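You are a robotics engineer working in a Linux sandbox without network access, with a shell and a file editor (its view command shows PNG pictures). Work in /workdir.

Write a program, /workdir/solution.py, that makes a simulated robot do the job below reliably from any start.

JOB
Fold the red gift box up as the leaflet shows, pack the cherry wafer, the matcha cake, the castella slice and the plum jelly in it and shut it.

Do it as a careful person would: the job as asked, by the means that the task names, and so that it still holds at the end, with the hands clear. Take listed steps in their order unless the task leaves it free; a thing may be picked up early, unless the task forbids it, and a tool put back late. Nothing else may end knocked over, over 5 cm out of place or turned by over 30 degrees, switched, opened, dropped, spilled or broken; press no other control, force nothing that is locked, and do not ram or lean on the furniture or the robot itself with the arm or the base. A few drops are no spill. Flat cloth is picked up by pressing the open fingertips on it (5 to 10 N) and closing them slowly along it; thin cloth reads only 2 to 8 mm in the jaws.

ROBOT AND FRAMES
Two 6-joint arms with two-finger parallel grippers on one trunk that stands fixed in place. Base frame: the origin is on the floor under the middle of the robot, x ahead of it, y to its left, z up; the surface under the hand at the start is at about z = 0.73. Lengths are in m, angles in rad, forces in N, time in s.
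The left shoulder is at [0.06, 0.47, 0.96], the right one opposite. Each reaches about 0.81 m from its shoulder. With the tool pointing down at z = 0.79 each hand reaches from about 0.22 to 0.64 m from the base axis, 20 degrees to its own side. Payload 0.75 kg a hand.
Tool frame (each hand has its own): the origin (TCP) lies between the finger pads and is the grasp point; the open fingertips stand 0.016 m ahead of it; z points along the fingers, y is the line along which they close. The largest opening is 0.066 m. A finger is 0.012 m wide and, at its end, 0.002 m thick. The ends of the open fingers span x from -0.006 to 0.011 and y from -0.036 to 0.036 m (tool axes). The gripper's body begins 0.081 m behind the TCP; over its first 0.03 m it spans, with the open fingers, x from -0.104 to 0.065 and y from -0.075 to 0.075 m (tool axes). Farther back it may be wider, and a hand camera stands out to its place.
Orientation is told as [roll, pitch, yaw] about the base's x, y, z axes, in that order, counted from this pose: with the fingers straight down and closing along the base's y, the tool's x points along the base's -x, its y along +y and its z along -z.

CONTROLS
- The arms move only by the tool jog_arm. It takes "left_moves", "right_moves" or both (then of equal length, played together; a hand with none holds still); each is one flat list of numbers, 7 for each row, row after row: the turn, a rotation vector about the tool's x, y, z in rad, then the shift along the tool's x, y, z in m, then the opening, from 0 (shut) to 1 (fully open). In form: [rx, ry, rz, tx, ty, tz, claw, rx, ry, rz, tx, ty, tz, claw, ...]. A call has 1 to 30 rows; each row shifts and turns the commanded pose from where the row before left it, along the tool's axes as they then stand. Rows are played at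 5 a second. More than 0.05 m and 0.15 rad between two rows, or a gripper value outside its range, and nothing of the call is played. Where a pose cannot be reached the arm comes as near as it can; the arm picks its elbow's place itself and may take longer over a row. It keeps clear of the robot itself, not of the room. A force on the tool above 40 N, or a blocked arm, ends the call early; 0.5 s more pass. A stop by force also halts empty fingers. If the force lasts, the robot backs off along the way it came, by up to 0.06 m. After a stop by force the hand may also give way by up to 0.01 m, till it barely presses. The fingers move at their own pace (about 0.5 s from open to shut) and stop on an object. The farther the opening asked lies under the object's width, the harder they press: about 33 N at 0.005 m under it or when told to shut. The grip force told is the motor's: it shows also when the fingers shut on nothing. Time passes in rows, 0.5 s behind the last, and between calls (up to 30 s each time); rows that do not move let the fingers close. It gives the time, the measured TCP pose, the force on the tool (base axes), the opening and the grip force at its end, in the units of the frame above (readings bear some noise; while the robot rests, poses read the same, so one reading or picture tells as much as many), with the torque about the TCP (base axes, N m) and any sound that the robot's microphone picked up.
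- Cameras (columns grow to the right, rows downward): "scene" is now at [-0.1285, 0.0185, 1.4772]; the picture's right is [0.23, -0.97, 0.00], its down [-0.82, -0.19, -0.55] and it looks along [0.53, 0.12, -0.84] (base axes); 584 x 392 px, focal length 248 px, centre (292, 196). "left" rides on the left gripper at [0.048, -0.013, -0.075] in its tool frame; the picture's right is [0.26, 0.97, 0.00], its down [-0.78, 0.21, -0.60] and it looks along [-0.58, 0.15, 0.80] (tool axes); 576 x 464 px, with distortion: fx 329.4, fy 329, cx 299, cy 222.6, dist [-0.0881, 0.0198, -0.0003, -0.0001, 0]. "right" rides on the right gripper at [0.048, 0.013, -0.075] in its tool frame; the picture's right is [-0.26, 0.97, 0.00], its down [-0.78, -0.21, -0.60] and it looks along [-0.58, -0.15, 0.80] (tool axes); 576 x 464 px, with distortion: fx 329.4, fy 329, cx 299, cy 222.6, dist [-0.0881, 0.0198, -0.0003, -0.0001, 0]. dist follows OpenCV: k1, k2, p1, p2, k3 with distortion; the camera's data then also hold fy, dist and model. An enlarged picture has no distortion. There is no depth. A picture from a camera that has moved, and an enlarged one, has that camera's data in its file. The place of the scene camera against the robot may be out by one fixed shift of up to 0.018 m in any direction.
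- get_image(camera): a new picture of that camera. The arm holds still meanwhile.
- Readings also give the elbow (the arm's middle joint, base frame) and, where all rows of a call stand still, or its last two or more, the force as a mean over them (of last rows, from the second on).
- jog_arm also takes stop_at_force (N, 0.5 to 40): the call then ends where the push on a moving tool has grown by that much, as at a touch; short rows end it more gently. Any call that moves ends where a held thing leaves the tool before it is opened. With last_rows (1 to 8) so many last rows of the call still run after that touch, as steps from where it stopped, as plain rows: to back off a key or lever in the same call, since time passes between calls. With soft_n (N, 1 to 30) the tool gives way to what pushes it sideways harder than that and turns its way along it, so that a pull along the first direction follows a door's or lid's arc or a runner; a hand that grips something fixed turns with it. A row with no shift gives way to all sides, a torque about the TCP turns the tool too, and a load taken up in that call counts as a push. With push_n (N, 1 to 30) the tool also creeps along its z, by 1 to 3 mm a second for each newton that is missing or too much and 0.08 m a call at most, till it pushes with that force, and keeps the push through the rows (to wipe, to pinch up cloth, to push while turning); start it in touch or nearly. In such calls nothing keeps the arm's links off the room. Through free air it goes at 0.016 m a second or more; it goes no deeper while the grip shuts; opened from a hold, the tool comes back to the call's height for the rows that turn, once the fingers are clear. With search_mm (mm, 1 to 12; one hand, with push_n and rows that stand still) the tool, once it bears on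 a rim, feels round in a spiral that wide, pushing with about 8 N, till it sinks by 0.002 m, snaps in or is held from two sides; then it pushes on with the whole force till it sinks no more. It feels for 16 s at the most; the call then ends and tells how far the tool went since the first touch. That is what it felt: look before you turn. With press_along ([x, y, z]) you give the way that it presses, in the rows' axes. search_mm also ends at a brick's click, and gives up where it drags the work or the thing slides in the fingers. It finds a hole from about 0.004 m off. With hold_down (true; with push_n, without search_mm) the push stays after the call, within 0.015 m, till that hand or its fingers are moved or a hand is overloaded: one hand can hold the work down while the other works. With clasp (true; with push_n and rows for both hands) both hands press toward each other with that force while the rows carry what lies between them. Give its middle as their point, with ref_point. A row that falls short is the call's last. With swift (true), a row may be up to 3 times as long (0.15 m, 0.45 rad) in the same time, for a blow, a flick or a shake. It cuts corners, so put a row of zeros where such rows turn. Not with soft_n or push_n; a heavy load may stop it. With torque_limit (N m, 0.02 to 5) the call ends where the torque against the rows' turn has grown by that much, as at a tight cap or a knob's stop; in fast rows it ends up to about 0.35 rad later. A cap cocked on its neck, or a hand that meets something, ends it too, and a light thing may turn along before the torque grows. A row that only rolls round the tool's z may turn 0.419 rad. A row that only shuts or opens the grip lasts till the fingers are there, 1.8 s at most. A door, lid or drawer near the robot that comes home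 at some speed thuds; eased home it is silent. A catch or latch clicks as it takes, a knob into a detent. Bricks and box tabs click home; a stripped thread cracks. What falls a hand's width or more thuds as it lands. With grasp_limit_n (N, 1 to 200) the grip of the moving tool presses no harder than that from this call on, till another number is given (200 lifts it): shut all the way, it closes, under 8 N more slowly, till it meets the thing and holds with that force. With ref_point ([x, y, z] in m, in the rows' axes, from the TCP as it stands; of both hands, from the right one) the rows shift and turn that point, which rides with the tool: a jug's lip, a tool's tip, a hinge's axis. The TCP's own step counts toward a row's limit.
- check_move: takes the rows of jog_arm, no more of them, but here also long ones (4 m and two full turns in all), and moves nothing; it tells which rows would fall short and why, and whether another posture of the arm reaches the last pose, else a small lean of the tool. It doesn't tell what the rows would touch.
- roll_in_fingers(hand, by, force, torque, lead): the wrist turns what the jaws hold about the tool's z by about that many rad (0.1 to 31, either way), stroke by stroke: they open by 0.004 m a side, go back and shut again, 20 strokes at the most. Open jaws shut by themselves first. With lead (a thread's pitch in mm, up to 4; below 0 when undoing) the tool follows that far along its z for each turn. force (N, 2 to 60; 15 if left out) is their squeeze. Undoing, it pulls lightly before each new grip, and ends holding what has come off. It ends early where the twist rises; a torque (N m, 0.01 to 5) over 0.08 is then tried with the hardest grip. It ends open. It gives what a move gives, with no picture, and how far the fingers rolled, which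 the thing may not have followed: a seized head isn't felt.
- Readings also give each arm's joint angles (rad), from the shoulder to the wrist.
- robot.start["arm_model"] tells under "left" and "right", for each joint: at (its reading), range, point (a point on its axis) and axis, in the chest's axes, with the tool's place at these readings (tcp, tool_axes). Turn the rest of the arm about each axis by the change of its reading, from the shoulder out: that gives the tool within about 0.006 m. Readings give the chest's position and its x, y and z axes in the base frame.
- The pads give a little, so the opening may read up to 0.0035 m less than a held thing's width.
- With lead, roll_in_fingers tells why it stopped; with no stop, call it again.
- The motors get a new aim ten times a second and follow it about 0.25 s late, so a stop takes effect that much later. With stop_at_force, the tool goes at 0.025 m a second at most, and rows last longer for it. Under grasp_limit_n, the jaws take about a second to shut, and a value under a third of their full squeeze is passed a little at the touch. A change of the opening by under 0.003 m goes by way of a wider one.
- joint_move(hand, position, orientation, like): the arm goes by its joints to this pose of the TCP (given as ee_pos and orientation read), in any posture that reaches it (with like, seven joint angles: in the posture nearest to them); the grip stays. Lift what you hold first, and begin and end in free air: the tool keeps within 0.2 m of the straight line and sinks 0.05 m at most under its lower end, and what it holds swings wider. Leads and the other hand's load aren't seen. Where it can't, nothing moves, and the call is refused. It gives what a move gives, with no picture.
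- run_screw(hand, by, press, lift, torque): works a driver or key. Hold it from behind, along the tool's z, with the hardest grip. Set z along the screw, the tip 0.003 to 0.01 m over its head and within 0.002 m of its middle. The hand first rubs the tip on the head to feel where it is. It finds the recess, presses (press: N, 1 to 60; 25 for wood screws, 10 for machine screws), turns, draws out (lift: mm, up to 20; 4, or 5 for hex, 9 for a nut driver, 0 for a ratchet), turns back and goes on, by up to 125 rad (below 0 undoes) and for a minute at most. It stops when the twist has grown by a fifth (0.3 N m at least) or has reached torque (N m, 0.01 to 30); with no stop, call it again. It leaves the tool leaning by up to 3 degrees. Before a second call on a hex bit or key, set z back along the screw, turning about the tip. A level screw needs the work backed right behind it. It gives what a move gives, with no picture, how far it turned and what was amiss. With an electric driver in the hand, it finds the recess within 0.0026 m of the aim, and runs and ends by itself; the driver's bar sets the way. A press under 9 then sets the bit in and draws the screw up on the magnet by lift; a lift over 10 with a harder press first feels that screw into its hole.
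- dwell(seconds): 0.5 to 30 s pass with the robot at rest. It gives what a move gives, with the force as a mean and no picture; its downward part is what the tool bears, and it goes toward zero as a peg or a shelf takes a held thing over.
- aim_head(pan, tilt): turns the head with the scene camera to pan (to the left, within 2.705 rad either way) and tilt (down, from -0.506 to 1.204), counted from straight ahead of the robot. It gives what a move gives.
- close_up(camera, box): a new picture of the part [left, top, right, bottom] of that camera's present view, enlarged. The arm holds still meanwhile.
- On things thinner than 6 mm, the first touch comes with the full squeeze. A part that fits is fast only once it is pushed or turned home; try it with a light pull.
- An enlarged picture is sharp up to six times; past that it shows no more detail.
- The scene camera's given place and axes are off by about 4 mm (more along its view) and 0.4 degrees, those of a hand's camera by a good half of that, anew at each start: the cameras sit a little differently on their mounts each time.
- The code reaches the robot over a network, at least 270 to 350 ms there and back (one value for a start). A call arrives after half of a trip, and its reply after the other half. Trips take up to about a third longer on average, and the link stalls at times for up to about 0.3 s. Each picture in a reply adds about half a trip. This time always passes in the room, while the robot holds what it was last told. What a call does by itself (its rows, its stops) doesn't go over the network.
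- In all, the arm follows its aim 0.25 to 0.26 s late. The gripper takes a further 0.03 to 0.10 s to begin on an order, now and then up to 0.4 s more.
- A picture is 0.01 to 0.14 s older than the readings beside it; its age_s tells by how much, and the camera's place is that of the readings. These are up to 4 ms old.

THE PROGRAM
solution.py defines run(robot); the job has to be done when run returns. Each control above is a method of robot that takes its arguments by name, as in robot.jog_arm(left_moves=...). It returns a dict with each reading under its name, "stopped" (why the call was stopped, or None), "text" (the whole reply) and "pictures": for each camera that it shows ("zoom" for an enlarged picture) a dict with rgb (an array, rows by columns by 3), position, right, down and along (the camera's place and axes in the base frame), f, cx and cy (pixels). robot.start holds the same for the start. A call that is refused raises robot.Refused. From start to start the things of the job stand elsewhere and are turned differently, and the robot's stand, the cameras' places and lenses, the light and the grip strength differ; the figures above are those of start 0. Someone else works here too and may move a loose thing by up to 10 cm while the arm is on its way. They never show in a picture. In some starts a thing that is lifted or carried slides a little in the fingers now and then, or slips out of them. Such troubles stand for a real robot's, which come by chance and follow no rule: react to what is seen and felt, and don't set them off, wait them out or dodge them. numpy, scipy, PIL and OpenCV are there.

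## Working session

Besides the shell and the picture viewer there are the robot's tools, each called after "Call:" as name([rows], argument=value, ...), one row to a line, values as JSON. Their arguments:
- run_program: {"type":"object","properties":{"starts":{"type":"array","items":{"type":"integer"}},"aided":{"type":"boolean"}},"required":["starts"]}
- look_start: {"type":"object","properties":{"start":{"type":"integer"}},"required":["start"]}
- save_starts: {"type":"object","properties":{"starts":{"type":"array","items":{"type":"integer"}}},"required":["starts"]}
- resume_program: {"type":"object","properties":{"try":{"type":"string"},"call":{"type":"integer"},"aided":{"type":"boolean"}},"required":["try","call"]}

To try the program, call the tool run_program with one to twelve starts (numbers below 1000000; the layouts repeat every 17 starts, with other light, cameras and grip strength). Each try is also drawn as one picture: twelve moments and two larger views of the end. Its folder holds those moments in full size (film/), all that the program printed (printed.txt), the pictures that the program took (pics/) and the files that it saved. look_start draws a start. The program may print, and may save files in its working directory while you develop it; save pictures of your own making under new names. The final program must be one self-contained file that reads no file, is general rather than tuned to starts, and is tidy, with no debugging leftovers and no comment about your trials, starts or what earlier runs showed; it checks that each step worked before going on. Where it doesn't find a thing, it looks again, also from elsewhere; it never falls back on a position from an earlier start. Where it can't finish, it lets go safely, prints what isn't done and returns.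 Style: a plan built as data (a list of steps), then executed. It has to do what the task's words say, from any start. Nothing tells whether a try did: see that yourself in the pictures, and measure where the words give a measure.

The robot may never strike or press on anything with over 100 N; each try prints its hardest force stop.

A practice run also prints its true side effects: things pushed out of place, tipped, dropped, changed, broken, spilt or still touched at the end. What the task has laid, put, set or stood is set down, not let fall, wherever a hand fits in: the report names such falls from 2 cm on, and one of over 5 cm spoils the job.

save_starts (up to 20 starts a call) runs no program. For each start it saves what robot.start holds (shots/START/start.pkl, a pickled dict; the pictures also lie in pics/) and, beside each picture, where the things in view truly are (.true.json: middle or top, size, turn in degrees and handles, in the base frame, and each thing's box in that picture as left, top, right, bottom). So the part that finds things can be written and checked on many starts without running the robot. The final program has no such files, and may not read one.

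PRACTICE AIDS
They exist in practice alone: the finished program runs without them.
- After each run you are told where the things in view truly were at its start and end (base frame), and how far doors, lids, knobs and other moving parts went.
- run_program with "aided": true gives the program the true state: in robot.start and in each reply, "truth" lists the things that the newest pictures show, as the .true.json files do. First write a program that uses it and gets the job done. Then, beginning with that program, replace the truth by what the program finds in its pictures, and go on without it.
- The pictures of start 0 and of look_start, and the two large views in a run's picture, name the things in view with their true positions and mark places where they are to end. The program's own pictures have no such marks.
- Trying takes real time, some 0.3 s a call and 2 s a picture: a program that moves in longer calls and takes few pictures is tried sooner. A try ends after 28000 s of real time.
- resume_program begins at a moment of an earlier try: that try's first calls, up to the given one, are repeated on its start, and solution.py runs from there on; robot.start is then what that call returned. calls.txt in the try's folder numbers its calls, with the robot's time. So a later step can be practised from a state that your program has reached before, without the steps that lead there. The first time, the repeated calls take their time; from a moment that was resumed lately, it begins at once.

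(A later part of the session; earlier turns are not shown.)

```bash
cd /workdir; cat src/f_box.py src/f_sight.py src/g_ways.py
```

```text
from e_robot import *  # DEV
# ----------------------------------------------------------------- the box

def both(half):
    """A symmetric outline from its half with positive u."""
    return half + [(-u, v) for u, v in half[::-1]]


# Each panel of the flat blank: its parent, a point of its crease, the way out from there, and its outline (mm).
PANELS = {
    "floor": (None, (0, 0), (0, 0), both([(91.6, -81.7), (91.6, 81.6)])),
    "front wall": ("floor", (0, -81.7), (0, -1), both([(92.5, -81.7), (93.4, -130)])),
    "wall top": ("front wall", (0, -130), (0, -1), both([(89.3, -130), (88.9, -136.5)])),
    "inner wall": ("wall top", (0, -136.5), (0, -1), both([(88.9, -136.5), (86.3, -183.2)])),
    "back wall": ("floor", (0, 81.6), (0, 1), both([(91.7, 81.6), (91.7, 129.4)])),
    "lid": ("back wall", (0, 129.4), (0, 1), both([(87.9, 129.4), (87.9, 282.6)])),
    "flap": ("lid", (0, 282.6), (0, 1), both([(82.4, 282.6), (70.8, 323.3)])),
}
for _side, _s in (("near", -1), ("far", 1)):
    for _name, _parent, _point, _out, _outline in (
            ("side", "floor", (91.6, 0), (1, 0), [(91.6, -79), (139.9, -79), (139.9, 79), (91.6, 79)]),
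            ("front ear", _side + " side", (91.6, -78.2), (0, -1),
             [(95.2, -78.2), (95.2, -138.6), (128.1, -138.6), (138, -118.5), (138, -78.2)]),
            ("back ear", _side + " side", (91.6, 78.2), (0, 1),
             [(95.1, 78.2), (95.1, 134.1), (127.9, 134.1), (138, 113.9), (138, 78.2)]),
            ("wing", "lid", (87, 220), (1, 0),
             [(87, 276.7), (127.3, 261.1), (127.3, 180.3), (118.7, 163.3), (108.6, 148.7), (99.6, 140.4),
              (87, 136.7)])):
        PANELS[_side + " " + _name] = (_parent, (_s * _point[0], _point[1]), (_s * _out[0], _out[1]),
                                       [(_s * u, v) for u, v in _outline])


class Box:
    """The box as it lies: the floor's place and the angle of each crease (degrees).

    The lid lies to the robot's left (side 1) or right (side -1). Places are told as if it lay to the left, and u runs
    away from the robot, so that both cases read the same."""

    def __init__(self, side, place, angles=None):
        self.side, self.place = side, np.array(place, float)
        self.angles = dict.fromkeys(PANELS, 0.0) if angles is None else dict(angles)
        self.front_hand, self.lid_hand = HANDS[::-side]
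        self.basis = turn(UP * place[2]) * vec(1, side, 1)[:, None]
        self.origin = vec(place[0], side * place[1], TABLE)
        self.frames = {"floor": (self.basis, self.origin + UP * CARD / 2)}

    def at(self, place):
        return Box(self.side, place, self.angles)

    def moved(self, shift):
        return self.at(self.place + shift * (1, self.side, 0))

    def bent(self, changes):
        return Box(self.side, self.place, {**self.angles, **changes})

    def point(self, u, v, z=0.0):
        return self.origin + self.basis @ vec(u, v, z) * MM

    def tipped(self, way, v, angle):
        """A waypoint after turning about the line across the box at v; over 0 degrees the box's front end rises."""
        return way.turned(self.point(0, v), np.cross(self.basis[:, 2], self.basis[:, 1]) * np.radians(angle))

    def frame(self, name):
        """Rotation and shift that take a panel's flat points (m, from the card's middle plane) to the base frame."""
        if name not in self.frames:
            parent, point, out, _ = PANELS[name]
            rot, shift = self.frame(parent)
            pivot, step = vec(*point, 0) * MM, turn(vec(out[1], -out[0], 0) * np.radians(self.angles[name]))
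            self.frames[name] = (rot @ step, shift + rot @ (pivot - step @ pivot))
        return self.frames[name]

    def pinch(self, name, at, heading, facing=1):
        """Shut jaws on a panel: their ends at a point of the flat blank, pointing along a heading in it."""
        rot, shift = self.frame(name)
        z, x = rot @ unit((*heading, 0)), facing * rot @ unit((heading[1], -heading[0], 0))
        return Way(rot @ vec(*at, 0) * MM + shift, np.stack([x, np.cross(z, x), z], 1), speed=0.08)

    def rim(self):
        """Points along the edges of all panels."""
        outlines = [self.outline(name) for name in PANELS]
        return np.concatenate([o + s * (np.roll(o, 1, 0) - o) for o in outlines for s in (0, 1 / 3, 2 / 3)])

    def outline(self, name):
        rot, shift = self.frame(name)
        return np.array(PANELS[name][3]) * MM @ rot[:, :2].T + shift
from f_box import *  # DEV
# --------------------------------------------- finding the part-folded box

UTMOST = 104                                    # degrees: no crease rests farther bent than this
SHADES = 24                                     # kinds of pixel: so many shades of red, then these three
GREEN, CREAM, ELSE = SHADES, SHADES + 1, SHADES + 2
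BARE, CUT = len(PANELS), len(PANELS) + 1        # parts of a drawing: each panel's face, then these two
SHADING = 0.5 * np.minimum(np.abs(np.subtract.outer(*[np.arange(SHADES)] * 2)) / 4, 1)
MISMATCH = np.array([[0.0] * SHADES + [1.0, 0.8, 0.3]] * len(PANELS)
                    + [[1.0] * SHADES + [0.0, 0.5, 0.3], [0.45] * SHADES + [1.0, 0.0, 0.25]])


def cut_edges(name):
    """Which edges of a panel's outline are cut, not creased."""
    outline = np.array(PANELS[name][3])
    middles = (outline + np.roll(outline, -1, 0)) / 2
    creases = [(point, out) for other, (parent, point, out, _) in PANELS.items() if parent and name in (other, parent)]
    return np.all([np.abs((middles - point) @ out) > 2 for point, out in creases], 0)


CUTS = [cut_edges(name) for name in PANELS]


def table_green(view):
    """Mask of what has the table's green."""
    tint = np.log((view.smooth[..., 1] + 8) / (view.smooth[..., 0] + 8))
    light = view.smooth[..., 1]
    bright = (light > 0.6 * np.percentile(light, 90)) & ~view.card()
    if not bright.any():
        return bright
    return (tint > 0.45 * np.median(tint[bright])) & (light > 0.42 * np.median(light[bright]))


class Sight:
    """Fits a box to a picture by drawing it and counting the pixels that don't suit their part of the drawing."""

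    def __init__(self, view):
        self.view = view
        green, light = table_green(view) & ~sweet_mask(view, "matcha cake"), view.smooth[..., 1]
        shade = np.clip(np.log(view.smooth[..., 0] / 255 + 1e-3) / 0.09 + SHADES, 0, SHADES - 1)
        self.kinds = np.select([view.card(), green, light > 0.65 * np.percentile(light, 90)], [shade, GREEN, CREAM],
                               ELSE).astype(np.uint8)

    def back_to_front(self, corners, normals):
        """An order of the panels in which none hides a later one."""
        heights = np.stack([(outline @ normals.T).T[:, [0] * (8 - len(outline)) + list(range(len(outline)))]
                            for outline in corners], 1)
        heights -= np.diagonal(heights[..., 0])[:, None, None]
        over = (heights.min(2) > -2.5 * MM) | (heights.max(2) < 2.5 * MM).T
        waits, order = (over & ~over.T).astype(int), []
        for _ in corners:
            order.append(np.argmin(waits.sum(0)))
            waits[order[-1]] = 0
            waits[order[-1], order[-1]] = 99
        return order

    def draw(self, box):
        drawing = np.full(self.kinds.shape, BARE, np.uint8)
        corners = [box.outline(name) for name in PANELS]
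        normals = np.array([box.frame(name)[0][:, 2] for name in PANELS])
        normals *= np.sign(((self.view.place - [outline[0] for outline in corners]) * normals).sum(1))[:, None]
        for k in self.back_to_front(corners, normals):
            slab = corners[k] + normals[k] * vec(1, -1)[:, None, None] * CARD / 2
            face, back = np.round((self.view.project(slab) - 0.5) * 16).astype(np.int32)
            cv2.fillConvexPoly(drawing, cv2.convexHull(np.vstack([face, back])), int(k), 8, 4)
            for a in np.flatnonzero(CUTS[k]) - len(face):
                cv2.fillConvexPoly(drawing, np.array([face[a], face[a + 1], back[a + 1], back[a]]), CUT, 8, 4)
            cv2.fillConvexPoly(drawing, face, int(k), 8, 4)
        return drawing

    def counts(self, box):
        return cv2.calcHist([self.draw(box), self.kinds], [0, 1], None, MISMATCH.shape,
                            [0, MISMATCH.shape[0], 0, MISMATCH.shape[1]])

    def cost(self, box):
        counts = self.counts(box)
        return (counts * MISMATCH).sum() + (counts[:BARE, :SHADES] @ SHADING).min(1).sum()

    def misfit(self, box):
        """The share of the box's pixels that show the table, or card just beside it."""
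        drawn = (self.draw(box) != BARE).astype(np.uint8)
        beside = cv2.dilate(drawn, np.ones((15, 15))) > drawn
        wrong = ((drawn > 0) & (self.kinds == GREEN)).sum() + (beside & (self.kinds < SHADES)).sum()
        return wrong / drawn.sum() if drawn.any() else 1.0

    def search(self, box, spread):
        """The box shifted, and turned by up to so many degrees, to where its outline covers the red best."""
        def small(mask):
            return cv2.resize(mask.astype(np.float32), None, fx=0.5, fy=0.5, interpolation=cv2.INTER_AREA)

        red, middle, best = small(self.kinds < SHADES), box.point(0, 60), (0.0, box)
        red = cv2.copyMakeBorder(red, *[40] * 4, cv2.BORDER_CONSTANT)
        for angle in np.radians(np.arange(-spread, spread + 1, 4)):
            turned = box.at(box.place + (0, 0, angle))
            turned = turned.moved(middle - turned.point(0, 60))
            shape = small(self.draw(turned) != BARE)
            shape = (2 * shape - cv2.dilate(shape, np.ones((7, 7)))) / max(shape.sum(), 1)
            x, y, w, h = cv2.boundingRect((shape != 0).astype(np.uint8))
            if w:
                _, score, _, at = cv2.minMaxLoc(cv2.matchTemplate(red, shape[y:y + h, x:x + w], cv2.TM_CCORR))
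                if score > best[0]:
                    pixel = self.view.project(middle) + 2 * (vec(*at) - (x, y) - 40)
                    best = (score, turned.moved(self.view.on_level(pixel, TABLE) - middle))
        return best[1]

    def scan(self, box, names):
        """The box where it lies, with some creases at the angles that suit the picture best."""
        return min((box.bent(dict(zip(names, angles))) for angles in product(range(0, 91, 15), repeat=len(names))),
                   key=self.cost)

    def edge_shifts(self, box, other):
        """How far, in pixels, points on the cut edges move across these edges from one drawing to another."""
        shifts = []
        for name, cut in zip(PANELS, CUTS):
            ends, moved = (self.view.project(each.outline(name)) for each in (box, other))
            along, move = np.roll(ends, -1, 0) - ends, moved - ends
            across = along[:, ::-1] * (1, -1) / np.sqrt(np.linalg.norm(along, axis=1, keepdims=True) + 1e-9)
            shifts += [((move + s * (np.roll(move, -1, 0) - move)) * across).sum(1)[cut] for s in (0.2, 0.8)]
        return np.concatenate(shifts)

    def fit(self, box, loose, scanned=()):
        """The box's place and the angles of the loose creases; the scanned ones may be at any angle."""
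        first = np.r_[box.place, [box.angles[name] for name in loose]]
        trust = np.array([0.0] * 3 + [1.5 if name in scanned else 5.0 for name in loose])
        units = np.r_[MM, MM, 0.006, [2.0] * len(loose)]

        def made(x):
            return Box(box.side, x[:3], {**box.angles, **dict(zip(loose, x[3:]))})

        def cost(x):
            return self.cost(made(x)) + trust @ np.abs(x - first) + 1e3 * np.maximum(x[3:] - UTMOST, 0).sum()

        def descend(x, steps, sizes):
            least = cost(x)
            for size, step in product(sizes, steps):
                for move in (size * step, -size * step):
                    while (less := cost(x + move)) < least:
                        x, least = x + move, less
            return x

        def coupled(x, count):
            """Steps of one of the first so many values each, which the others make up for as well as they can."""
            jac = np.stack([self.edge_shifts(made(x), made(x + step)) for step in np.diag(units)[:count]], 1)
            spread = np.linalg.inv(jac.T @ jac + np.diag(1 + 20 * trust[:count]))
            return np.pad(spread / np.diag(spread)[:, None], ((0, 0), (0, len(x) - count))) * units

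        x = descend(first, [*coupled(first, 3), *np.diag(units)[:3]], (4, 2, 1))
        for sizes in ((2, 1), (2, 1), (0.5,)):
            for name in scanned if sizes[0] > 1 else ():
                k, least = 3 + loose.index(name), -45 if "ear" in name.split() else 0
                x = min([x] + [np.r_[x[:k], a, x[k + 1:]] for a in range(least, UTMOST, 5)], key=cost)
            x = descend(x, [*coupled(x, len(x)), *np.diag(units)], sizes)
        return made(x)
from f_sight import *  # DEV
# ------------------------------------------------- the ways of the fingers

WIDTH = {"side": 48.3, "wing": 40.3, "flap": 40.7, "wall": 46.7}     # mm, from a panel's crease to its free edge
STEM = {"front wall": 54.8, "back wall": 154.3}                     # mm by which further panels lengthen it
SPAN = 183.2                                                        # mm between the sides' creases
DEPTH = 18                                                          # mm of a panel that the jaws take
FORK = 62                                                           # mm between the fingers astride the lid's crease
SCOOP = 48                                                          # degrees at which the jaws take a lying panel


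class Crease:
    """A crease that lies on the table, as one hand works on it.

    Places are in mm: inward from the crease, along it from the spot worked at, and up from the table."""

    def __init__(self, box, name, hand, spot=0.0, along=1, lean=30):
        _, point, out, _ = PANELS[name]
        run = np.abs(vec(out[1], out[0], 0))
        self.name, self.hand, self.lean = name, hand, lean
        self.origin = box.point(*(vec(*point, 0) + spot * run))
        self.basis = box.basis @ np.stack([-vec(*out, 0), along * run, UP], 1)
        self.width = WIDTH[name.split()[-1]]
        self.stem = STEM.get(name, 0.0)

    def axes(self, x, z):
        x, z = self.basis @ x, self.basis @ z
        return np.stack([x, np.cross(z, x), z], 1)

    def upright(self, angle):
        """Tool axes in the plane of the panel when it stands at this angle."""
        out, along = vec(-cosd(angle), 0, sind(angle)), vec(0, 1, 0)
        return self.axes(-along * cosd(self.lean) - out * sind(self.lean),
                         along * sind(self.lean) - out * cosd(self.lean))

    def way(self, inward, up, rot, gap=0.0, finger=0, along=0.0, push=0.0, down=0.0, speed=0.06, x=TIP[0]):
        """A waypoint for the end of the outer finger (-1), the inner one (1) or their middle (0); gap in mm."""
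        sense = finger * np.sign(rot[:, 1] @ self.basis[:, 0])
        return Way(self.origin + self.basis @ vec(inward, along, up) * MM, rot, gap * MM,
                   self.basis @ vec(push, 0, -down), speed, vec(x, sense * gap * MM / 2, TIP[2]))

    def heave(self, top, push=5.0):
        """The outer fingertip presses on a flat side's edge and so swings the blank up about the other side's crease."""
        def way(out, up, angle=0.0, push=0.0, down=0.0, speed=0.03):
            x, radius = unit((0.12, -1, -0.05)), SPAN + self.width + out       # the corner that leads is the lower one
            rot = self.axes(x, unit(np.cross(x, vec(-cosd(10 - angle / 2), 0, -sind(10 - angle / 2)))))
            return self.way(SPAN - radius * cosd(angle), up + radius * sind(angle), rot, 66, -1,
                            push=push * cosd(angle), down=down + push * sind(angle), speed=speed, x=8.5 * MM)

        return [way(6, 40, speed=0.2), way(6, 8, speed=0.1), way(6, 0), way(6, 0, down=3), way(0, 0, push=push, down=3),
                way(0, 0, push=push, down=1.5), way(0, 0, push=push), way(0, 1, 3, push, -1)] + [
                    way(0, 1, a, push, -1, 0.06) for a in np.linspace(10, top, 5)]

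    def slip_under(self, angle=0.0, depth=9.0, low=8.0):
        """The open jaws come down before the edge of a panel that is off the table, and pass round it."""
        edge, rot = -self.stem - self.width * cosd(angle), self.upright(SCOOP)
        low += 5 * abs(rot[2, 0])               # the finger's lower corner is to clear the table
        return [self.way(edge - 20, 70, rot, 66, -1, speed=0.2), self.way(edge - 14, low + 5, rot, 66, -1, speed=0.1),
                self.way(edge + depth, low, rot, 66, -1, speed=0.04)]

    def scoop(self):
        """With the outer finger under its edge, the jaws shut on a flat panel and so bend it up."""
        under = self.slip_under()[-1]
        return [under, under.but(gap=0.016), self.holding(25, 0).but(rot=under.rot, speed=0.02),
                self.holding(SCOOP, 20).but(speed=0.03)]

    def lift(self, angle):
        """The outer finger carries the edge of a bent panel up along its arc, and the jaws shut on it."""
        return [self.way(11 * cosd(SCOOP) - self.width * cosd(a), self.width * sind(a) - 11 * sind(SCOOP),
                         self.upright(SCOOP), gap, -1, speed=0.04)
                for a, gap in zip(np.linspace(angle + 5, SCOOP - 3, 4), (66, 50, 34, 18))
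                ] + [self.holding(SCOOP).but(speed=0.03)]

    def holding(self, angle, stem=None, gap=0.0):
        """The jaws on the last panel, which stands at this angle; the panels before it at the angle `stem`."""
        stem, r = angle if stem is None else stem, self.width - DEPTH
        return self.way(-self.stem * cosd(stem) - r * cosd(angle), 1.5 + self.stem * sind(stem) + r * sind(angle),
                        self.upright(angle), gap, speed=0.08)

    def bend(self, start, end):
        return [self.holding(a) for a in np.linspace(start, end, int(abs(end - start) / 12) + 2)]

    def flatten(self, start, top):
        """The open jaws come down astride a standing panel, and the outer finger lays it over."""
        def way(a, off=0.0, up=0.0, load=0.0):
            tool, r = np.clip(a, 70, 100), self.width - 11
            edge = max(tool - a, 0) / 20        # until the panel leans inward, the finger bears on its edge
            a -= 6 * min(edge, 1)
            return self.way(-r * cosd(a) - 1.5 * sind(a) - off, 1.5 + r * sind(a) - 1.5 * cosd(a) + up,
                            self.upright(tool), 40, -1, push=load * sind(a), down=-load * cosd(a), speed=0.05)

        return [way(start, 14, 30).but(speed=0.15), way(start, 14)] + [
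            way(a, load=1.5) for a in np.linspace(start, top, int((top - start) / 12) + 2)]

    def angle_under(self, point, rot):
        """The angle of a panel on which the finger's end at this point presses."""
        inward, up = (self.basis.T @ (point - self.origin))[::2] / MM
        return np.degrees(np.arctan2(up - 3 - 5 * abs(rot[2, 0]), -inward))

    def roll(self):
        """The inner finger rolls the inner wall over and down; towards the end the outer one backs the front wall."""
        def way(front, top, inner, lean, gap=None):
            a = np.cumsum((front, top, inner))
            inward = -cosd(a) @ (48.3, 6.5, 32) - 1.5 * sind(a[2])
            up = 1.5 + sind(a) @ (48.3, 6.5, 32) - 1.5 * cosd(a[2])
            gap = inward + 1.5 + 48.3 * cosd(front) if gap is None else gap
            return self.way(inward, up, self.upright(90 - lean), gap, 1, speed=0.04)

        rot = self.upright(45)
        return [self.way(-85, 100, rot, speed=0.2), self.way(-75, 68, rot, speed=0.1), way(62, 0, 0, 45, 0),
                way(76, 2, 2, 45, 0), way(89, 8, 8, 45, 0), way(90, 22, 18, 38, 20), way(90, 40, 22, 28, 46),
                way(90, 58, 24, 20, 52), way(90, 72, 30, 12, 52), way(90, 86, 32, 4, 46)] + [
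                    self.way(-1.5, up, self.upright(90), gap, -1, speed=0.03)
                    for gap, up in ((32, 29), (24, 29), (33, 27), (33, 21), (18, 21), (25, 20), (25, 13))]

    def on_lid(self, wall, lid, far, tool, gap=0.0, off=0.0, load=0.0, finger=-1):
        """The outer fingertip on the lid's outside, `far` mm from its crease, with both creases at these angles."""
        a, off = wall + lid, off + 1.5
        return self.way(-47.8 * cosd(wall) - far * cosd(a) - off * sind(a),
                        1.5 + 47.8 * sind(wall) + far * sind(a) - off * cosd(a), self.upright(tool), gap, finger,
                        push=load * sind(a), down=-load * cosd(a), speed=0.08)

    def raise_lid(self):
        """The open jaws pass round the flap and the lid's end, and the outer finger carries the lid up."""
        _, before, under = self.slip_under()
        return [before.but(self.basis @ vec(-55, 0, 55) * MM), before, under] + [self.on_lid(*row, 66) for row in ((6, 4, 143, 48), (14, 8, 138, 48), (24, 12, 128, 48), (36, 15, 118, 48),
                                                  (48, 16, 112, 52), (60, 16, 110, 60), (72, 16, 110, 66), (82, 16, 110, 70),
                                                  (90, 18, 110, 72))]

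    def shut_lid(self, wall, lid):
        """The upper finger pushes the lid over; in the end the lower one backs the back wall."""
        rows = ((wall, lid, 66, 25, 30), (wall, lid, 66, 25, 0), (wall / 2 + 45, lid / 2 + 6, 63, 25, 0),
                (90, max(lid, 14), 60, 28, 0), (90, max(lid, 30), 58, 36, 0), (90, max(lid, 45), 56, 44, 0))
        return [self.on_lid(*row[:4], FORK, row[4], 0.0 if row[4] else 1.5, 1) for row in rows] + [self.astride(60)]

    def astride(self, lid, load=1.5):
        """One fingertip on the lid and one behind the back wall."""
        behind = np.array([-2.0, 40.0])
        along, out = vec(-cosd(90 + lid), sind(90 + lid)), vec(-sind(90 + lid), -cosd(90 + lid))
        start = vec(0, 49.3) + 1.5 * out - behind
        far = -start @ along + np.sqrt(FORK ** 2 - (start @ out) ** 2)
        return self.on_lid(90, lid, far, np.degrees(np.arctan2(*(start + far * along))), FORK, 0, load, 1)

    def on_flap(self, lid, flap, off=0.0, load=0.0):
        """Shut jaws, coming from the front, on the outside of the flap."""
        a, b = 90 + lid, 90 + lid + flap
        off += 3.0
        return self.way(-153.2 * cosd(a) - 27 * cosd(b) - off * sind(b), 49.3 + 153.2 * sind(a) + 27 * sind(b) - off * cosd(b),
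                        self.upright(142), push=load * sind(b), down=-load * cosd(b), speed=0.04)

    def squeeze(self):
        """The jaws, low on the doubled front wall, rock it while they shut, so that its tabs find their slots."""
        return [self.way(-1.5, 10, self.upright(96), 26, -1, speed=0.03)] + [
            self.way(4, 10, self.upright(a), speed=0.03) for a in (96, 96, 96, 93, 90, 87, 84, 84, 87, 90, 90, 90, 90)]


def ear_ways(box, name, facing, start, end):
    """The jaws, from above on an ear, turn it from one angle to another."""
    _, (u, v), _, _ = PANELS[name]
    return [box.bent({name: a}).pinch(name, (np.sign(u) * 121, v + np.sign(v) * 42), (-u, 0), facing)
            for a in np.linspace(start, end, int(abs(end - start) / 15) + 2)]


def pressing(box, u, v, lean, heading):
    """Fingertips on the card, leaning towards a heading (degrees from the box's u axis)."""
    towards = box.basis @ vec(cosd(heading), sind(heading), 0)
    return [Way(box.point(u, v, 5), axes(towards * sind(lean) - UP * cosd(lean), np.cross(UP, towards)), 0.03,
                speed=0.03)]
```

```bash
cd /workdir; cat src/h_plan.py src/i_work.py
```

```text
from g_ways import *  # DEV
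# --------------------------------------------------- choosing how and where

# The gripper as balls: middles in tool axes and radii (mm).
BALLS = np.array([(-2, 0, -10, 14), (-5, 0, -35, 24), (-5, 0, -65, 30), (0, -55, -96, 23), (0, 0, -96, 30),
                  (0, 55, -96, 23), (55, 0, -72, 24), (-76, 0, -115, 33), (0, 0, -140, 40), (0, 0, -200, 35)]) * MM
FOREARM = 0.045
SLAB = (0.178, 0.845)       # the robot's own top plate ends at this x and lies under this z
# Places that the box may be slid to: x, y and yaw.
PLACES = np.array(list(product(np.arange(0.34, 0.49, 0.02), np.arange(-0.16, 0.11, 0.02),
                               np.radians(np.arange(-35, 21, 5)))))


def balls(tcp, rot):
    """Middles of the balls that make up the gripper."""
    return tcp[..., None, :] + BALLS[:, :3] @ np.swapaxes(rot, -1, -2)


def body(arm, tcp, rot):
    """Middles and radii of the balls that make up a gripper and its forearm along a path."""
    hand = balls(tcp, rot)
    wrist, elbow = hand[:, -1:], arm.elbow(arm.postures(tcp, rot)[0][0])[:, None]
    middles = np.concatenate([hand, wrist + vec(0.15, 0.3, 0.5, 0.75)[:, None] * (elbow - wrist)], 1)
    return middles.reshape(-1, 3), np.tile(np.r_[BALLS[:, 3], [FOREARM] * 4], len(tcp))


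def crowding(first, second):
    """How near two bodies come (over 1 is doubtful)."""
    return excess((cdist(first[0], second[0]) - first[1][:, None] - second[1]).min(), 0.035, 0.015)


class Move:
    """A hand's part in a step: build(box, *option) gives its path for each of some options."""

    def __init__(self, hand, build, *choices):
        self.hand, self.build, self.options = hand, build, list(product(*choices))
        self.option = self.options[0]

    def path(self, box):
        return self.build(box, *self.option)

    def trials(self, box):
        """The tool poses of each option, with those of coming and going."""
        paths = (self.build(box, *option) for option in self.options)
        return [poses([path[0].backed(), *path, path[-1].backed()]) for path in paths]


class Planner(Bench):
    """Picks, for the moves of a step, their options and the box's place so that the arms work at ease."""

    def strain(self, name, tcp, rot):
        """How ill paths of tool poses suit an arm, the robot's own body and the table (over 1 is doubtful)."""
        middles = balls(tcp, rot)
        slab = (np.maximum(middles[..., 0] - SLAB[0], middles[..., 2] - SLAB[1]) - BALLS[:, 3]).min((-1, -2))
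        table = (middles[..., 2] - TABLE - BALLS[:, 3])[..., 3:].min((-1, -2))
        things = self.room.gap(middles, BALLS[:, 3]).min((-1, -2))
        return (self.hands[name].postures(tcp, rot)[1].min(0) + excess(slab, 0.015, 0.002)
                + excess(table, 0.015, 0.004) + excess(things, 0.012, 0.002))

    def shifted(self, places):
        """Rotations and shifts that take the box from where it lies to each of some places."""
        side = self.box.side
        spins = turns(UP, side * (places[:, 2] - self.box.place[2]))
        return spins, places * (1, side, 0) + TABLE * UP - spins @ self.box.origin

    def cramp(self, places):
        """How ill the box fits on the table at each of some places (over 1 is doubtful)."""
        spins, shifts = self.shifted(places)
        points = self.box.rim() @ np.swapaxes(spins, 1, 2) + shifts[:, None]
        lid = spins @ self.box.point(0, 200) + shifts
        return (excess(self.room.gap(points).min(1), 0.02, 0.008) + excess(points[..., 0].min(1), 0.2, 0.19)
                + excess(np.minimum(places[:, 0], lid[:, 0] + 0.02) - self.room.front, 0.08, 0.06))

    def weigh(self, moves, places, extra):
        """The least cost of some moves, with the place of the box and the options that give it."""
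        spins, shifts = self.shifted(places)
        paths = [[(tcp @ np.swapaxes(spins, 1, 2) + shifts[:, None], spins[:, None] @ rot)
                  for tcp, rot in move.trials(self.box)] for move in moves]
        picks = np.array(list(product(*(range(len(own)) for own in paths))))
        total = extra + sum(np.array([self.strain(move.hand, *path) for path in own])[pick]
                            for move, own, pick in zip(moves, paths, picks.T))
        best = (np.inf, None, None)
        for pick, place in zip(*np.unravel_index(np.argsort(total, None)[:1500], total.shape)):
            cost = total[pick, place]
            if cost >= best[0]:
                break
            if len(moves) > 1:
                cost += crowding(*(body(self.hands[move.hand], own[k][0][place], own[k][1][place])
                                   for move, own, k in zip(moves[:2], paths, picks[pick])))
            if cost < best[0]:
                best = (cost, places[place], [move.options[k] for move, k in zip(moves, picks[pick])])
        return best

    def choose(self, moves):
        """Give some moves their best options for the box where it lies; gives their cost."""
        cost, _, options = self.weigh(moves, self.box.place[None], 0.0)
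        for move, option in zip(moves, options):
            move.option = option
        return cost

    def best_place(self, teams):
        """A place for the box that suits one of some teams of moves better than the present one, if there is any."""
        here = min(map(self.choose, teams))
        fit = self.cramp(PLACES)
        places, fit = PLACES[fit < 1.5], fit[fit < 1.5]
        if here < 0.7 or not len(places):
            return None
        away = places - self.box.place
        fit += np.linalg.norm(away * (2, 2, 0.4), axis=1)
        fit += np.maximum(self.cramp(places - away / 2) - self.cramp(self.box.place[None]) - 1, 0)
        cost, place, _ = min((self.weigh(team, places, fit) for team in teams), key=lambda best: best[0])
        print('  place', round(here, 1), '->', round(cost, 1), np.round(place * (1, 1, 57.3), 3))  # DEV
        return place if cost < here - 0.5 else None
from h_plan import *  # DEV
# ---------------------------------------------------------------- handling

CLEAR = 0.86                # fingertips this high pass over the box and the trays
LEANS = (-30, -15, 0, 15, 30)
BOTH = (1, -1)
DRAG = 9.0                  # N with which the fingertips press on the blank to slide it


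class Handler(Planner):
    """Finding, holding, pinching and sliding the box."""

    box = room = None
    misfit = 0.0            # how well the box's drawing suited the last picture of it
    locked = ()             # creases that the front wall holds fast

    def locate(self, scanned=()):
        """Find the box and what stands round it anew; the scanned creases may be at any angle."""
        self.rest(*HANDS)
        box, fits = self.box, []
        loose = [name for name in PANELS if name not in ("floor", *self.locked)]
        for _ in range(3):
            scene = self.picture("scene")
            if fits:
                box = Sight(scene).search(self.box, 40)
                scanned = [name for name in loose if name in scanned or abs(box.angles[name]) > 10]
            chain = [name for name in ("back wall", "lid") if name in scanned]
            reach = [box.bent(dict(zip(chain, angles))).rim() for angles in product((0, 90), repeat=len(chain))]
            sight = Sight(self.close_up(np.vstack([box.rim(), *reach]), 14))
            guesses = [sight.search(box, 12)] + ([sight.scan(box, chain)] if chain else [])
            box = min((sight.fit(guess, loose, scanned) for guess in guesses), key=sight.cost)
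            fits.append((sight.misfit(box), box))
            self.saw(sight, box, loose, scanned)  # DEV
            if fits[-1][0] < 0.015:
                break
        misfit, box = min(fits, key=lambda fit: fit[0])
        if misfit > 0.08:
            raise Trouble("the box is not to be seen")
        self.box, self.room = box, Room(scene, [box.outline(name) for name in PANELS])
        self.misfit = misfit

    def approach(self, name, path):
        """Swing a hand to above the start of a path; the first hand to come checks that the box is still there."""
        first, check = path[0], all(map(self.rests, HANDS))
        self.leave(name)
        self.hands.swing(name, [first.but(p=vec(*first.p[:2], max(first.p[2], CLEAR - 0.03)), force=np.zeros(3)),
                                *path])
        if check and Sight(self.close_up(self.box.rim())).misfit(self.box) > self.misfit + 0.03:
            raise Trouble("the box has been moved")

    def leave(self, name):
        """Take a hand up and out of the work."""
        way = self.hands[name].way
        if way.p[2] < CLEAR - 0.035:
            free = way.but(force=np.zeros(3), speed=0.1)
            back = way.backed()
            self.hands.move({name: [free, back, back.but(p=vec(*back.p[:2], CLEAR - 0.03), speed=0.2)]})

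    def rests(self, name):
        return np.linalg.norm(self.hands[name].way.p - self.rest_way(name).p) < 0.04

    def rest(self, *names):
        for name in names:
            if not self.rests(name):
                self.leave(name)
                self.hands.swing(name, [self.rest_way(name)])

    def retreat(self):
        """Let go and take both hands out of the work, whatever has happened."""
        for action, name in product((self.let_go, self.rest), HANDS):
            try:
                if self.hands[name].adrift:
                    self.hands.jump(name, self.hands[name].way.but(0.05 * UP))
                if not self.rests(name):
                    action(name)
            except (Trouble, self.robot.Refused):
                if action == self.rest:
                    self.hands.jump(name, self.rest_way(name))

    def holder(self, name, us, vs):
        """The move that holds the card down at one of some points."""
        headings = (-60, -30, 0) if name == self.box.lid_hand else (0, 30, 60)
        return Move(name, pressing, us, vs, (8, 22, 36), headings)

    def press(self, move, force):
        way = move.path(self.box)[0]
        self.approach(move.hand, [way])
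        self.hands.move({move.hand: [way.but(0.01 * UP, speed=0.2), way, way.but(force=-force * UP)]})

    def holds(self, name, thickness=CARD):
        """Whether the jaws lie flat on card of this thickness; if they sit askew they take a new grip."""
        arm = self.hands[name]
        for _ in range(2):
            if arm.width < thickness + 0.7 * MM:
                break
            shut = arm.way.but(p=arm.way.p + arm.way.rot @ (TIP - arm.way.at), at=TIP)
            self.hands.move({name: [shut.but(gap=thickness + 0.014)] * 3 + [shut] * 2})
        return thickness - 2 * MM < arm.width < thickness + 0.7 * MM

    def seize(self, move, thickness=CARD):
        """Pinch the panel at the start of a move's path."""
        path = move.path(self.box)
        grip = path[0]
        wide = grip.but(gap=0.04)
        before = wide.backed()
        self.approach(move.hand, [before, *path])
        self.hands.move({move.hand: [before, wide, grip, grip]})
        if not self.holds(move.hand, thickness):
            raise Trouble("the %s hand did not get hold of the card" % move.hand)

    def let_go(self, name):
        way = self.hands[name].way
        self.hands.move({name: [way.but(gap=max(way.gap, 0.035))] * 2})
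        self.leave(name)

    def slide(self, place):
        """Slide the box to a place by one of its standing sides."""
        def build(box, wall, spot, along, lean, hand):
            return [Crease(box.at(box.place + s * (place - box.place)), wall, hand, spot, along, lean)
                    .holding(box.angles[wall]) for s in np.linspace(0, 1, 6)]

        walls = [wall for wall in ("near side", "far side") if self.box.angles[wall] > 35]
        moves = [Move(name, build, walls, (-40, 0, 40), BOTH, LEANS, [name]) for name in HANDS]
        move = min(moves, key=lambda move: self.choose([move]))
        print('  slide', move.option, round(self.choose([move]), 1))  # DEV
        self.seize(move)
        path = move.path(self.box)
        self.hands.move({move.hand: path + path[-1:]})
        self.box = self.box.at(place)
        self.let_go(move.hand)

    def drag(self, place):
        """Slide the flat blank to a place with both hands pressing on it."""
        start = self.box.place

        def build(box, u, v, lean, heading):
            return [pressing(box.at(start + s * (place - start)), u, v, lean, heading)[0].but(speed=0.06)
                    for s in np.linspace(0, 1, 5)]

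        moves = [self.holder(self.box.front_hand, (-50, 0, 50), (-150, -100)),
                 self.holder(self.box.lid_hand, (-50, 0, 50), (150, 220))]
        for move in moves:
            move.build = build
        print('  drag', self.choose(moves), [m.option for m in moves])  # DEV
        for move in moves:
            self.press(move, DRAG)
        paths = {move.hand: move.path(self.box) for move in moves}
        self.hands.move({name: [way.but(force=DRAG * (0.35 * unit(path[-1].p - path[0].p + 1e-9) - UP)) for way in path]
                         + [path[-1].but(force=-DRAG * UP)] for name, path in paths.items()})
        self.box = self.box.at(place)

    def stage(self, *teams):
        """Bring the box to where one of some teams of moves has it easy; gives that team, with its options chosen."""
        for _ in range(3):
            place = self.best_place(teams)
            if place is None:
                break
            (self.slide if self.box.angles["near side"] > 35 else self.drag)(place)
            self.locate()
        team = min(teams, key=self.choose)
        print('  staged', round(self.choose(team), 1), [m.option for m in team])  # DEV
        return team
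```

```bash
cd /workdir; cat src/j_steps.py
```

```text
from i_work import *  # DEV
# ----------------------------------------------------------------- folding

SPRING = 0.585              # a crease comes back to this share of the farthest that it was bent
HOLD = 5.0                  # seconds for which a crease is held bent
ROLLED = {"front wall": 90.0, "wall top": 86.0, "inner wall": 94.0, "near front ear": 90.0, "far front ear": 90.0}
# Tucking the flap in: the lid's angle, the flap's, and the push on the flap (N).
TUCK = ((68, 65, 1.5), (68, 78, 2.5), (68, 92, 3.0), (68, 104, 3.5), (74, 104, 3.5), (80, 104, 3.5))


class Folder(Handler):
    """The steps that fold the box."""

    def wait(self, seconds):
        self.hands.take(self.robot.dwell(seconds=seconds))

    def expect(self, angles):
        self.box = self.box.bent(angles)

    def tipper(self, name, pivot, angle, spots=(50,)):
        """The move that pinches a standing side and tips the box about a line across it."""
        def build(box, wall, spot, along, lean):
            grip = Crease(box, wall, name, spot, along, lean).holding(box.angles[wall])
            return [grip, box.tipped(grip, pivot, angle)]

        walls = [wall for wall in ("near side", "far side") if self.box.angles[wall] > 35]
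        return Move(name, build, walls, spots, BOTH, LEANS)

    def lifter(self, name, panel, spots, top):
        """The move that takes a panel whose edge is held off the table and bends it up."""
        def build(box, *option):
            crease = Crease(box, panel, name, *option)
            return crease.slip_under() + crease.scoop() + crease.bend(SCOOP, top)

        return Move(name, build, spots, BOTH, (-40, -20, 0, 20, 40))

    def scoop_up(self, panel, tipper, lifter):
        """One hand tips the box, the other takes the panel that this lifts off the table."""
        self.seize(tipper)
        crease = Crease(self.box, panel, lifter.hand, *lifter.option)
        level, tipped = tipper.path(self.box)
        self.approach(lifter.hand, lifter.path(self.box))
        self.hands.move({tipper.hand: tipped})
        self.st('tipped', tipper.hand)  # DEV
        self.hands.move({lifter.hand: crease.slip_under()})
        self.hands.move({tipper.hand: level})
        self.hands.move({lifter.hand: crease.scoop()})
        self.st('scoop', lifter.hand)  # DEV
        if not self.holds(lifter.hand):
            raise Trouble("the %s hand did not get under the %s" % (lifter.hand, panel))
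        return crease

    def heave(self):
        """One hand holds the near side down while the other swings the blank up, so that the side keeps a bend."""
        front, lid, top = self.box.front_hand, self.box.lid_hand, 52

        def build(box, *option):
            return Crease(box, "far side", front, *option).heave(top)

        lifter = self.lifter(lid, "near side", (-40, 0, 40), 70)
        teams = [(Move(front, build, [spot], BOTH), Move(lid, pressing, [-116], [spot + 15], (8, 22), (-90, -120)),
                  lifter) for spot in (-50, -25, 0)]
        swing, hold, _ = self.stage(*teams)
        path = swing.path(self.box)
        self.press(hold, 15)
        self.approach(front, path)
        still = self.hands[lid].way
        self.hands.move({front: path, lid: [still] * 4 + [still.but(force=still.force - path[6].force / 2)]})
        self.wait(HOLD)
        self.st('heaved', front)  # DEV
        free = path[8].but(force=np.zeros(3))
        self.hands.move({front: path[:7:-1] + [free, free.but(0.015 * self.box.basis[:, 0])],
                         lid: [self.hands[lid].way] * 5 + [still]})
        self.st('down', front)  # DEV
        self.hands.move({lid: still.but(0.015 * UP, force=np.zeros(3), speed=0.02)})
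        self.rest(front)
        self.expect({"near side": 21.0})

    def stand_up(self, crease, top):
        """Bend a pinched panel to this angle and let it go where it will rest."""
        self.hands.move({crease.hand: crease.bend(SCOOP, top)})
        self.wait(HOLD)
        self.hands.move({crease.hand: crease.bend(top, SPRING * top)})
        self.let_go(crease.hand)
        self.expect({crease.name: SPRING * top})
        self.st('free', crease.hand)  # DEV

    def crease_hard(self, panel, top, teams):
        """One hand pins the card while the other lays a standing panel over to this angle and holds it there.

        For each hand, teams gives the spots along the crease for it, and the points for the other hand."""
        def build(box, *option):
            return Crease(box, panel, *option).flatten(box.angles[panel], top)

        move, hold = self.stage(*((Move(hand, build, [hand], spots, BOTH, LEANS), self.holder(OTHER[hand], us, vs))
                                  for hand, (spots, us, vs) in teams.items()))
        self.press(hold, 12)
        path = move.path(self.box)
        self.approach(move.hand, path)
        self.hands.move({move.hand: path})
        crease, arm = Crease(self.box, panel, *move.option), self.hands[move.hand]
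        for _ in range(6):
            self.wait(1.5)
            short = top - crease.angle_under(*arm.tip(arm.way.at))
            self.st('short %.1f' % short, move.hand)  # DEV
            if short < 2:
                break
            self.hands.move({move.hand: arm.way.but(force=arm.way.force - min(0.25 * short, 2.5) * UP)})
        self.wait(HOLD - 1.5)
        self.st('over', move.hand)  # DEV
        back = [way.but(force=np.zeros(3)) for way in build(self.box.bent({panel: SPRING * top}), *move.option)[::-1]]
        self.hands.move({move.hand: back})
        self.expect({panel: SPRING * top})
        self.st('free', move.hand)  # DEV

    def crease_side(self, panel):
        away = -np.sign(PANELS[panel][1][0])
        self.crease_hard(panel, 155, {self.box.front_hand: ((-50, -25), (50 * away,), (45, 70)),
                                      self.box.lid_hand: ((25, 50), (50 * away,), (-45, -70))})
        self.expect({panel.replace("side", ear): -32.0 for ear in ("front ear", "back ear")})

    def fold_near_side(self):
        lifter, hold = self.stage((self.lifter(self.box.lid_hand, "near side", (0, 40), 70),
                                   self.holder(self.box.front_hand, (60, 116), (-10, 20))))
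        crease = Crease(self.box, "near side", lifter.hand, *lifter.option)
        self.press(hold, 10)
        self.approach(lifter.hand, lifter.path(self.box))
        set_at = self.box.angles["near side"]
        self.hands.move({lifter.hand: crease.slip_under(set_at, 7, 5.5) + crease.lift(set_at)})
        self.st('scoop', lifter.hand)  # DEV
        if not self.holds(lifter.hand):
            raise Trouble("the %s hand did not get under the near side" % lifter.hand)
        self.rest(hold.hand)
        self.stand_up(crease, 110)

    def fold_far_side(self):
        tipper = self.tipper(self.box.lid_hand, 134, 7)
        lifter = self.lifter(self.box.front_hand, "far side", (-55, -30), 90)
        self.stage((tipper, lifter))
        crease = self.scoop_up("far side", tipper, lifter)
        self.let_go(tipper.hand)
        self.rest(tipper.hand)
        self.stand_up(crease, 110)

    def fold_ear(self, panel):
        front = "front" in panel
        hand, other = (self.box.front_hand, self.box.lid_hand)[::1 if front else -1]
        top = 147

        def build(box, facing):
            return ear_ways(box, panel, facing, box.angles[panel], top)

        fold = Move(hand, build, BOTH)
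        hold = self.holder(other, (0,), (170 if front else -160,))
        self.stage((fold, hold))
        self.press(hold, 10)
        self.seize(fold)
        path = fold.path(self.box)
        self.hands.move({hand: path})
        self.wait(HOLD)
        self.st('fold', hand)  # DEV
        self.hands.move({hand: ear_ways(self.box, panel, *fold.option, top, SPRING * top)})
        self.let_go(hand)
        self.expect({panel: SPRING * top})
        self.st('free', hand)  # DEV

    def raise_front(self):
        tipper = self.tipper(self.box.lid_hand, 82, 5)
        lifter = self.lifter(self.box.front_hand, "front wall", (-40, 0, 40), 92)
        self.stage((tipper, lifter))
        crease = self.scoop_up("front wall", tipper, lifter)
        self.hands.move({lifter.hand: crease.bend(SCOOP, 92)})
        self.wait(HOLD)
        self.st('front', lifter.hand)  # DEV
        self.hands.move({lifter.hand: crease.bend(92, 60)})
        self.let_go(lifter.hand)
        self.let_go(tipper.hand)
        self.expect({"front wall": SPRING * 90})

    def roll_front(self):
        front = self.box.front_hand

        def build(box, *option):
            return Crease(box, "front wall", front, *option).roll()

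        move, hold = self.stage((Move(front, build, (0,), BOTH, LEANS), self.holder(self.box.lid_hand, (0,), (50, 70))))
        self.press(hold, 12)
        path = move.path(self.box)
        self.approach(front, path)
        self.hands.move({front: path})
        crease = Crease(self.box, "front wall", front, *move.option)
        for _ in range(4):
            self.hands.move({front: crease.squeeze()})
            self.st('squeezed', front)  # DEV
            if self.hands[front].width < 10.5 * MM:
                break
        width = self.hands[front].width
        self.hands.move({front: [crease.way(4, 12, crease.upright(90), width / MM + 3, speed=0.03)] * 3})
        self.let_go(front)
        self.expect(ROLLED)
        if not 5.5 * MM < width < 10.5 * MM:
            raise Trouble("the inner wall did not close on the front wall")
        self.locked = tuple(ROLLED)

    def click_tabs(self):
        """The fingertips press the rolled wall down, so that its tabs go home."""
        def build(box, *option):
            return [pressing(box, 0, -77, *option)[0].but(0.049 * UP, gap=0.04)]

        move, = self.stage((Move(self.box.front_hand, build, (0, 8), (90,)),))
        way = move.path(self.box)[0]
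        self.approach(move.hand, [way])
        self.hands.move({move.hand: [way.but(0.01 * UP, speed=0.1), way, way.but(force=-12 * UP)]})
        self.wait(3.0)
        self.st('pressed', move.hand)  # DEV

    def fold_lid_panel(self, panel):
        """The box is tipped onto its front edge, so that a wing or the flap can be taken and stood up."""
        tipper = self.tipper(self.box.front_hand, -82, -5, (0, 40))
        lifter = self.lifter(self.box.lid_hand, panel, (-20, 0, 20), 100)
        self.stage((tipper, lifter))
        crease = self.scoop_up(panel, tipper, lifter)
        self.let_go(tipper.hand)
        self.rest(tipper.hand)
        self.stand_up(crease, 95 if panel == "flap" else 110)

    def crease_wing(self, panel):
        u = PANELS[panel][1][0]
        self.crease_hard(panel, 165, {self.box.lid_hand: ((0, 20), (-0.5 * u, 0), (145,))})

    def raise_lid(self):
        """One hand holds the box by a side, the other gets under the lid's end and carries it up."""
        front, lid = self.box.front_hand, self.box.lid_hand

        def build(box, *option):
            return Crease(box, "back wall", lid, *option).raise_lid()

        tipper, lifter = self.stage((self.tipper(front, -82, -5, (-30,)), Move(lid, build, (-30, 0, 30), BOTH, (-20, 0, 20))))
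        self.seize(tipper)
        level, tipped = tipper.path(self.box)
        path = lifter.path(self.box)
        self.approach(lid, path)
        self.hands.move({front: tipped})
        self.hands.move({lid: path[:3]})
        self.hands.move({front: level.but(force=-6 * UP)})
        self.hands.move({lid: path[3:]})
        self.wait(2.0)
        self.st('held', front, lid)  # DEV
        self.hands.move({lid: path[-2:6:-1]})
        self.leave(lid)
        self.let_go(front)
        self.expect({"back wall": 53.0, "lid": 4.0})

    def shut_lid(self):
        """One hand pushes the lid over; the other first backs the box, then folds the flap in."""
        front, lid, angles = self.box.front_hand, self.box.lid_hand, self.box.angles

        def pushing(box, *option):
            crease = Crease(box, "back wall", lid, 0, *option)
            return crease.shut_lid(angles["back wall"], angles["lid"]) + [crease.astride(a) for a in (70, 80, 90)]

        def tucking(box, *option):
            crease, flap = Crease(box, "back wall", front, 0, *option), angles["flap"]
            return [crease.way(168, 24, crease.upright(135)), crease.on_flap(50, flap, 12).but(speed=0.15),
                    crease.on_flap(56, flap), crease.on_flap(62, flap), crease.on_flap(68, flap, 0, 0.5)] + [
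                        crease.on_flap(a, max(b, flap), 0, load) for a, b, load in TUCK]

        push, tuck = self.stage((Move(lid, pushing, BOTH, (-20, 0, 20)), Move(front, tucking, BOTH, (-20, 0, 20))))
        crease = Crease(self.box, "back wall", lid, 0, *push.option)
        path, (stop, *folds) = push.path(self.box), tuck.path(self.box)
        self.approach(front, [stop.backed(), stop, *folds])
        self.hands.move({front: [stop.backed(), stop]})
        self.approach(lid, path)
        self.hands.move({lid: path[:-3]})
        self.expect({"back wall": 55.0, "lid": 35.0})
        self.st('astride', lid)  # DEV
        out = stop.but(crease.basis @ vec(40, 0, 30) * MM)
        self.hands.move({front: [out, out.but(0.1 * UP, speed=0.15), *folds[:4]]})
        self.st('flap', lid, front)  # DEV
        for (angle, _, _), way in zip(TUCK, folds[4:]):
            self.hands.move({lid: crease.astride(angle - 4), front: way})
            self.st('tuck', lid, front)  # DEV
        self.hands.move({lid: crease.astride(80, 3)})
        self.hands.move({front: folds[-1].but(crease.basis @ vec(25, 0, 12) * MM, force=np.zeros(3))})
        self.st('off', lid, front)  # DEV
        for angle, load in ((85, 4), (90, 6), (90, 10)):
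            self.hands.move({lid: crease.astride(angle, load)})
        self.rest(front)
        self.st('down', lid)  # DEV
        self.hands.move({lid: crease.astride(90, 0).but(0.02 * UP, speed=0.02)})
        self.expect({"back wall": 90.0, "lid": 90.0, "flap": 88.0})
```

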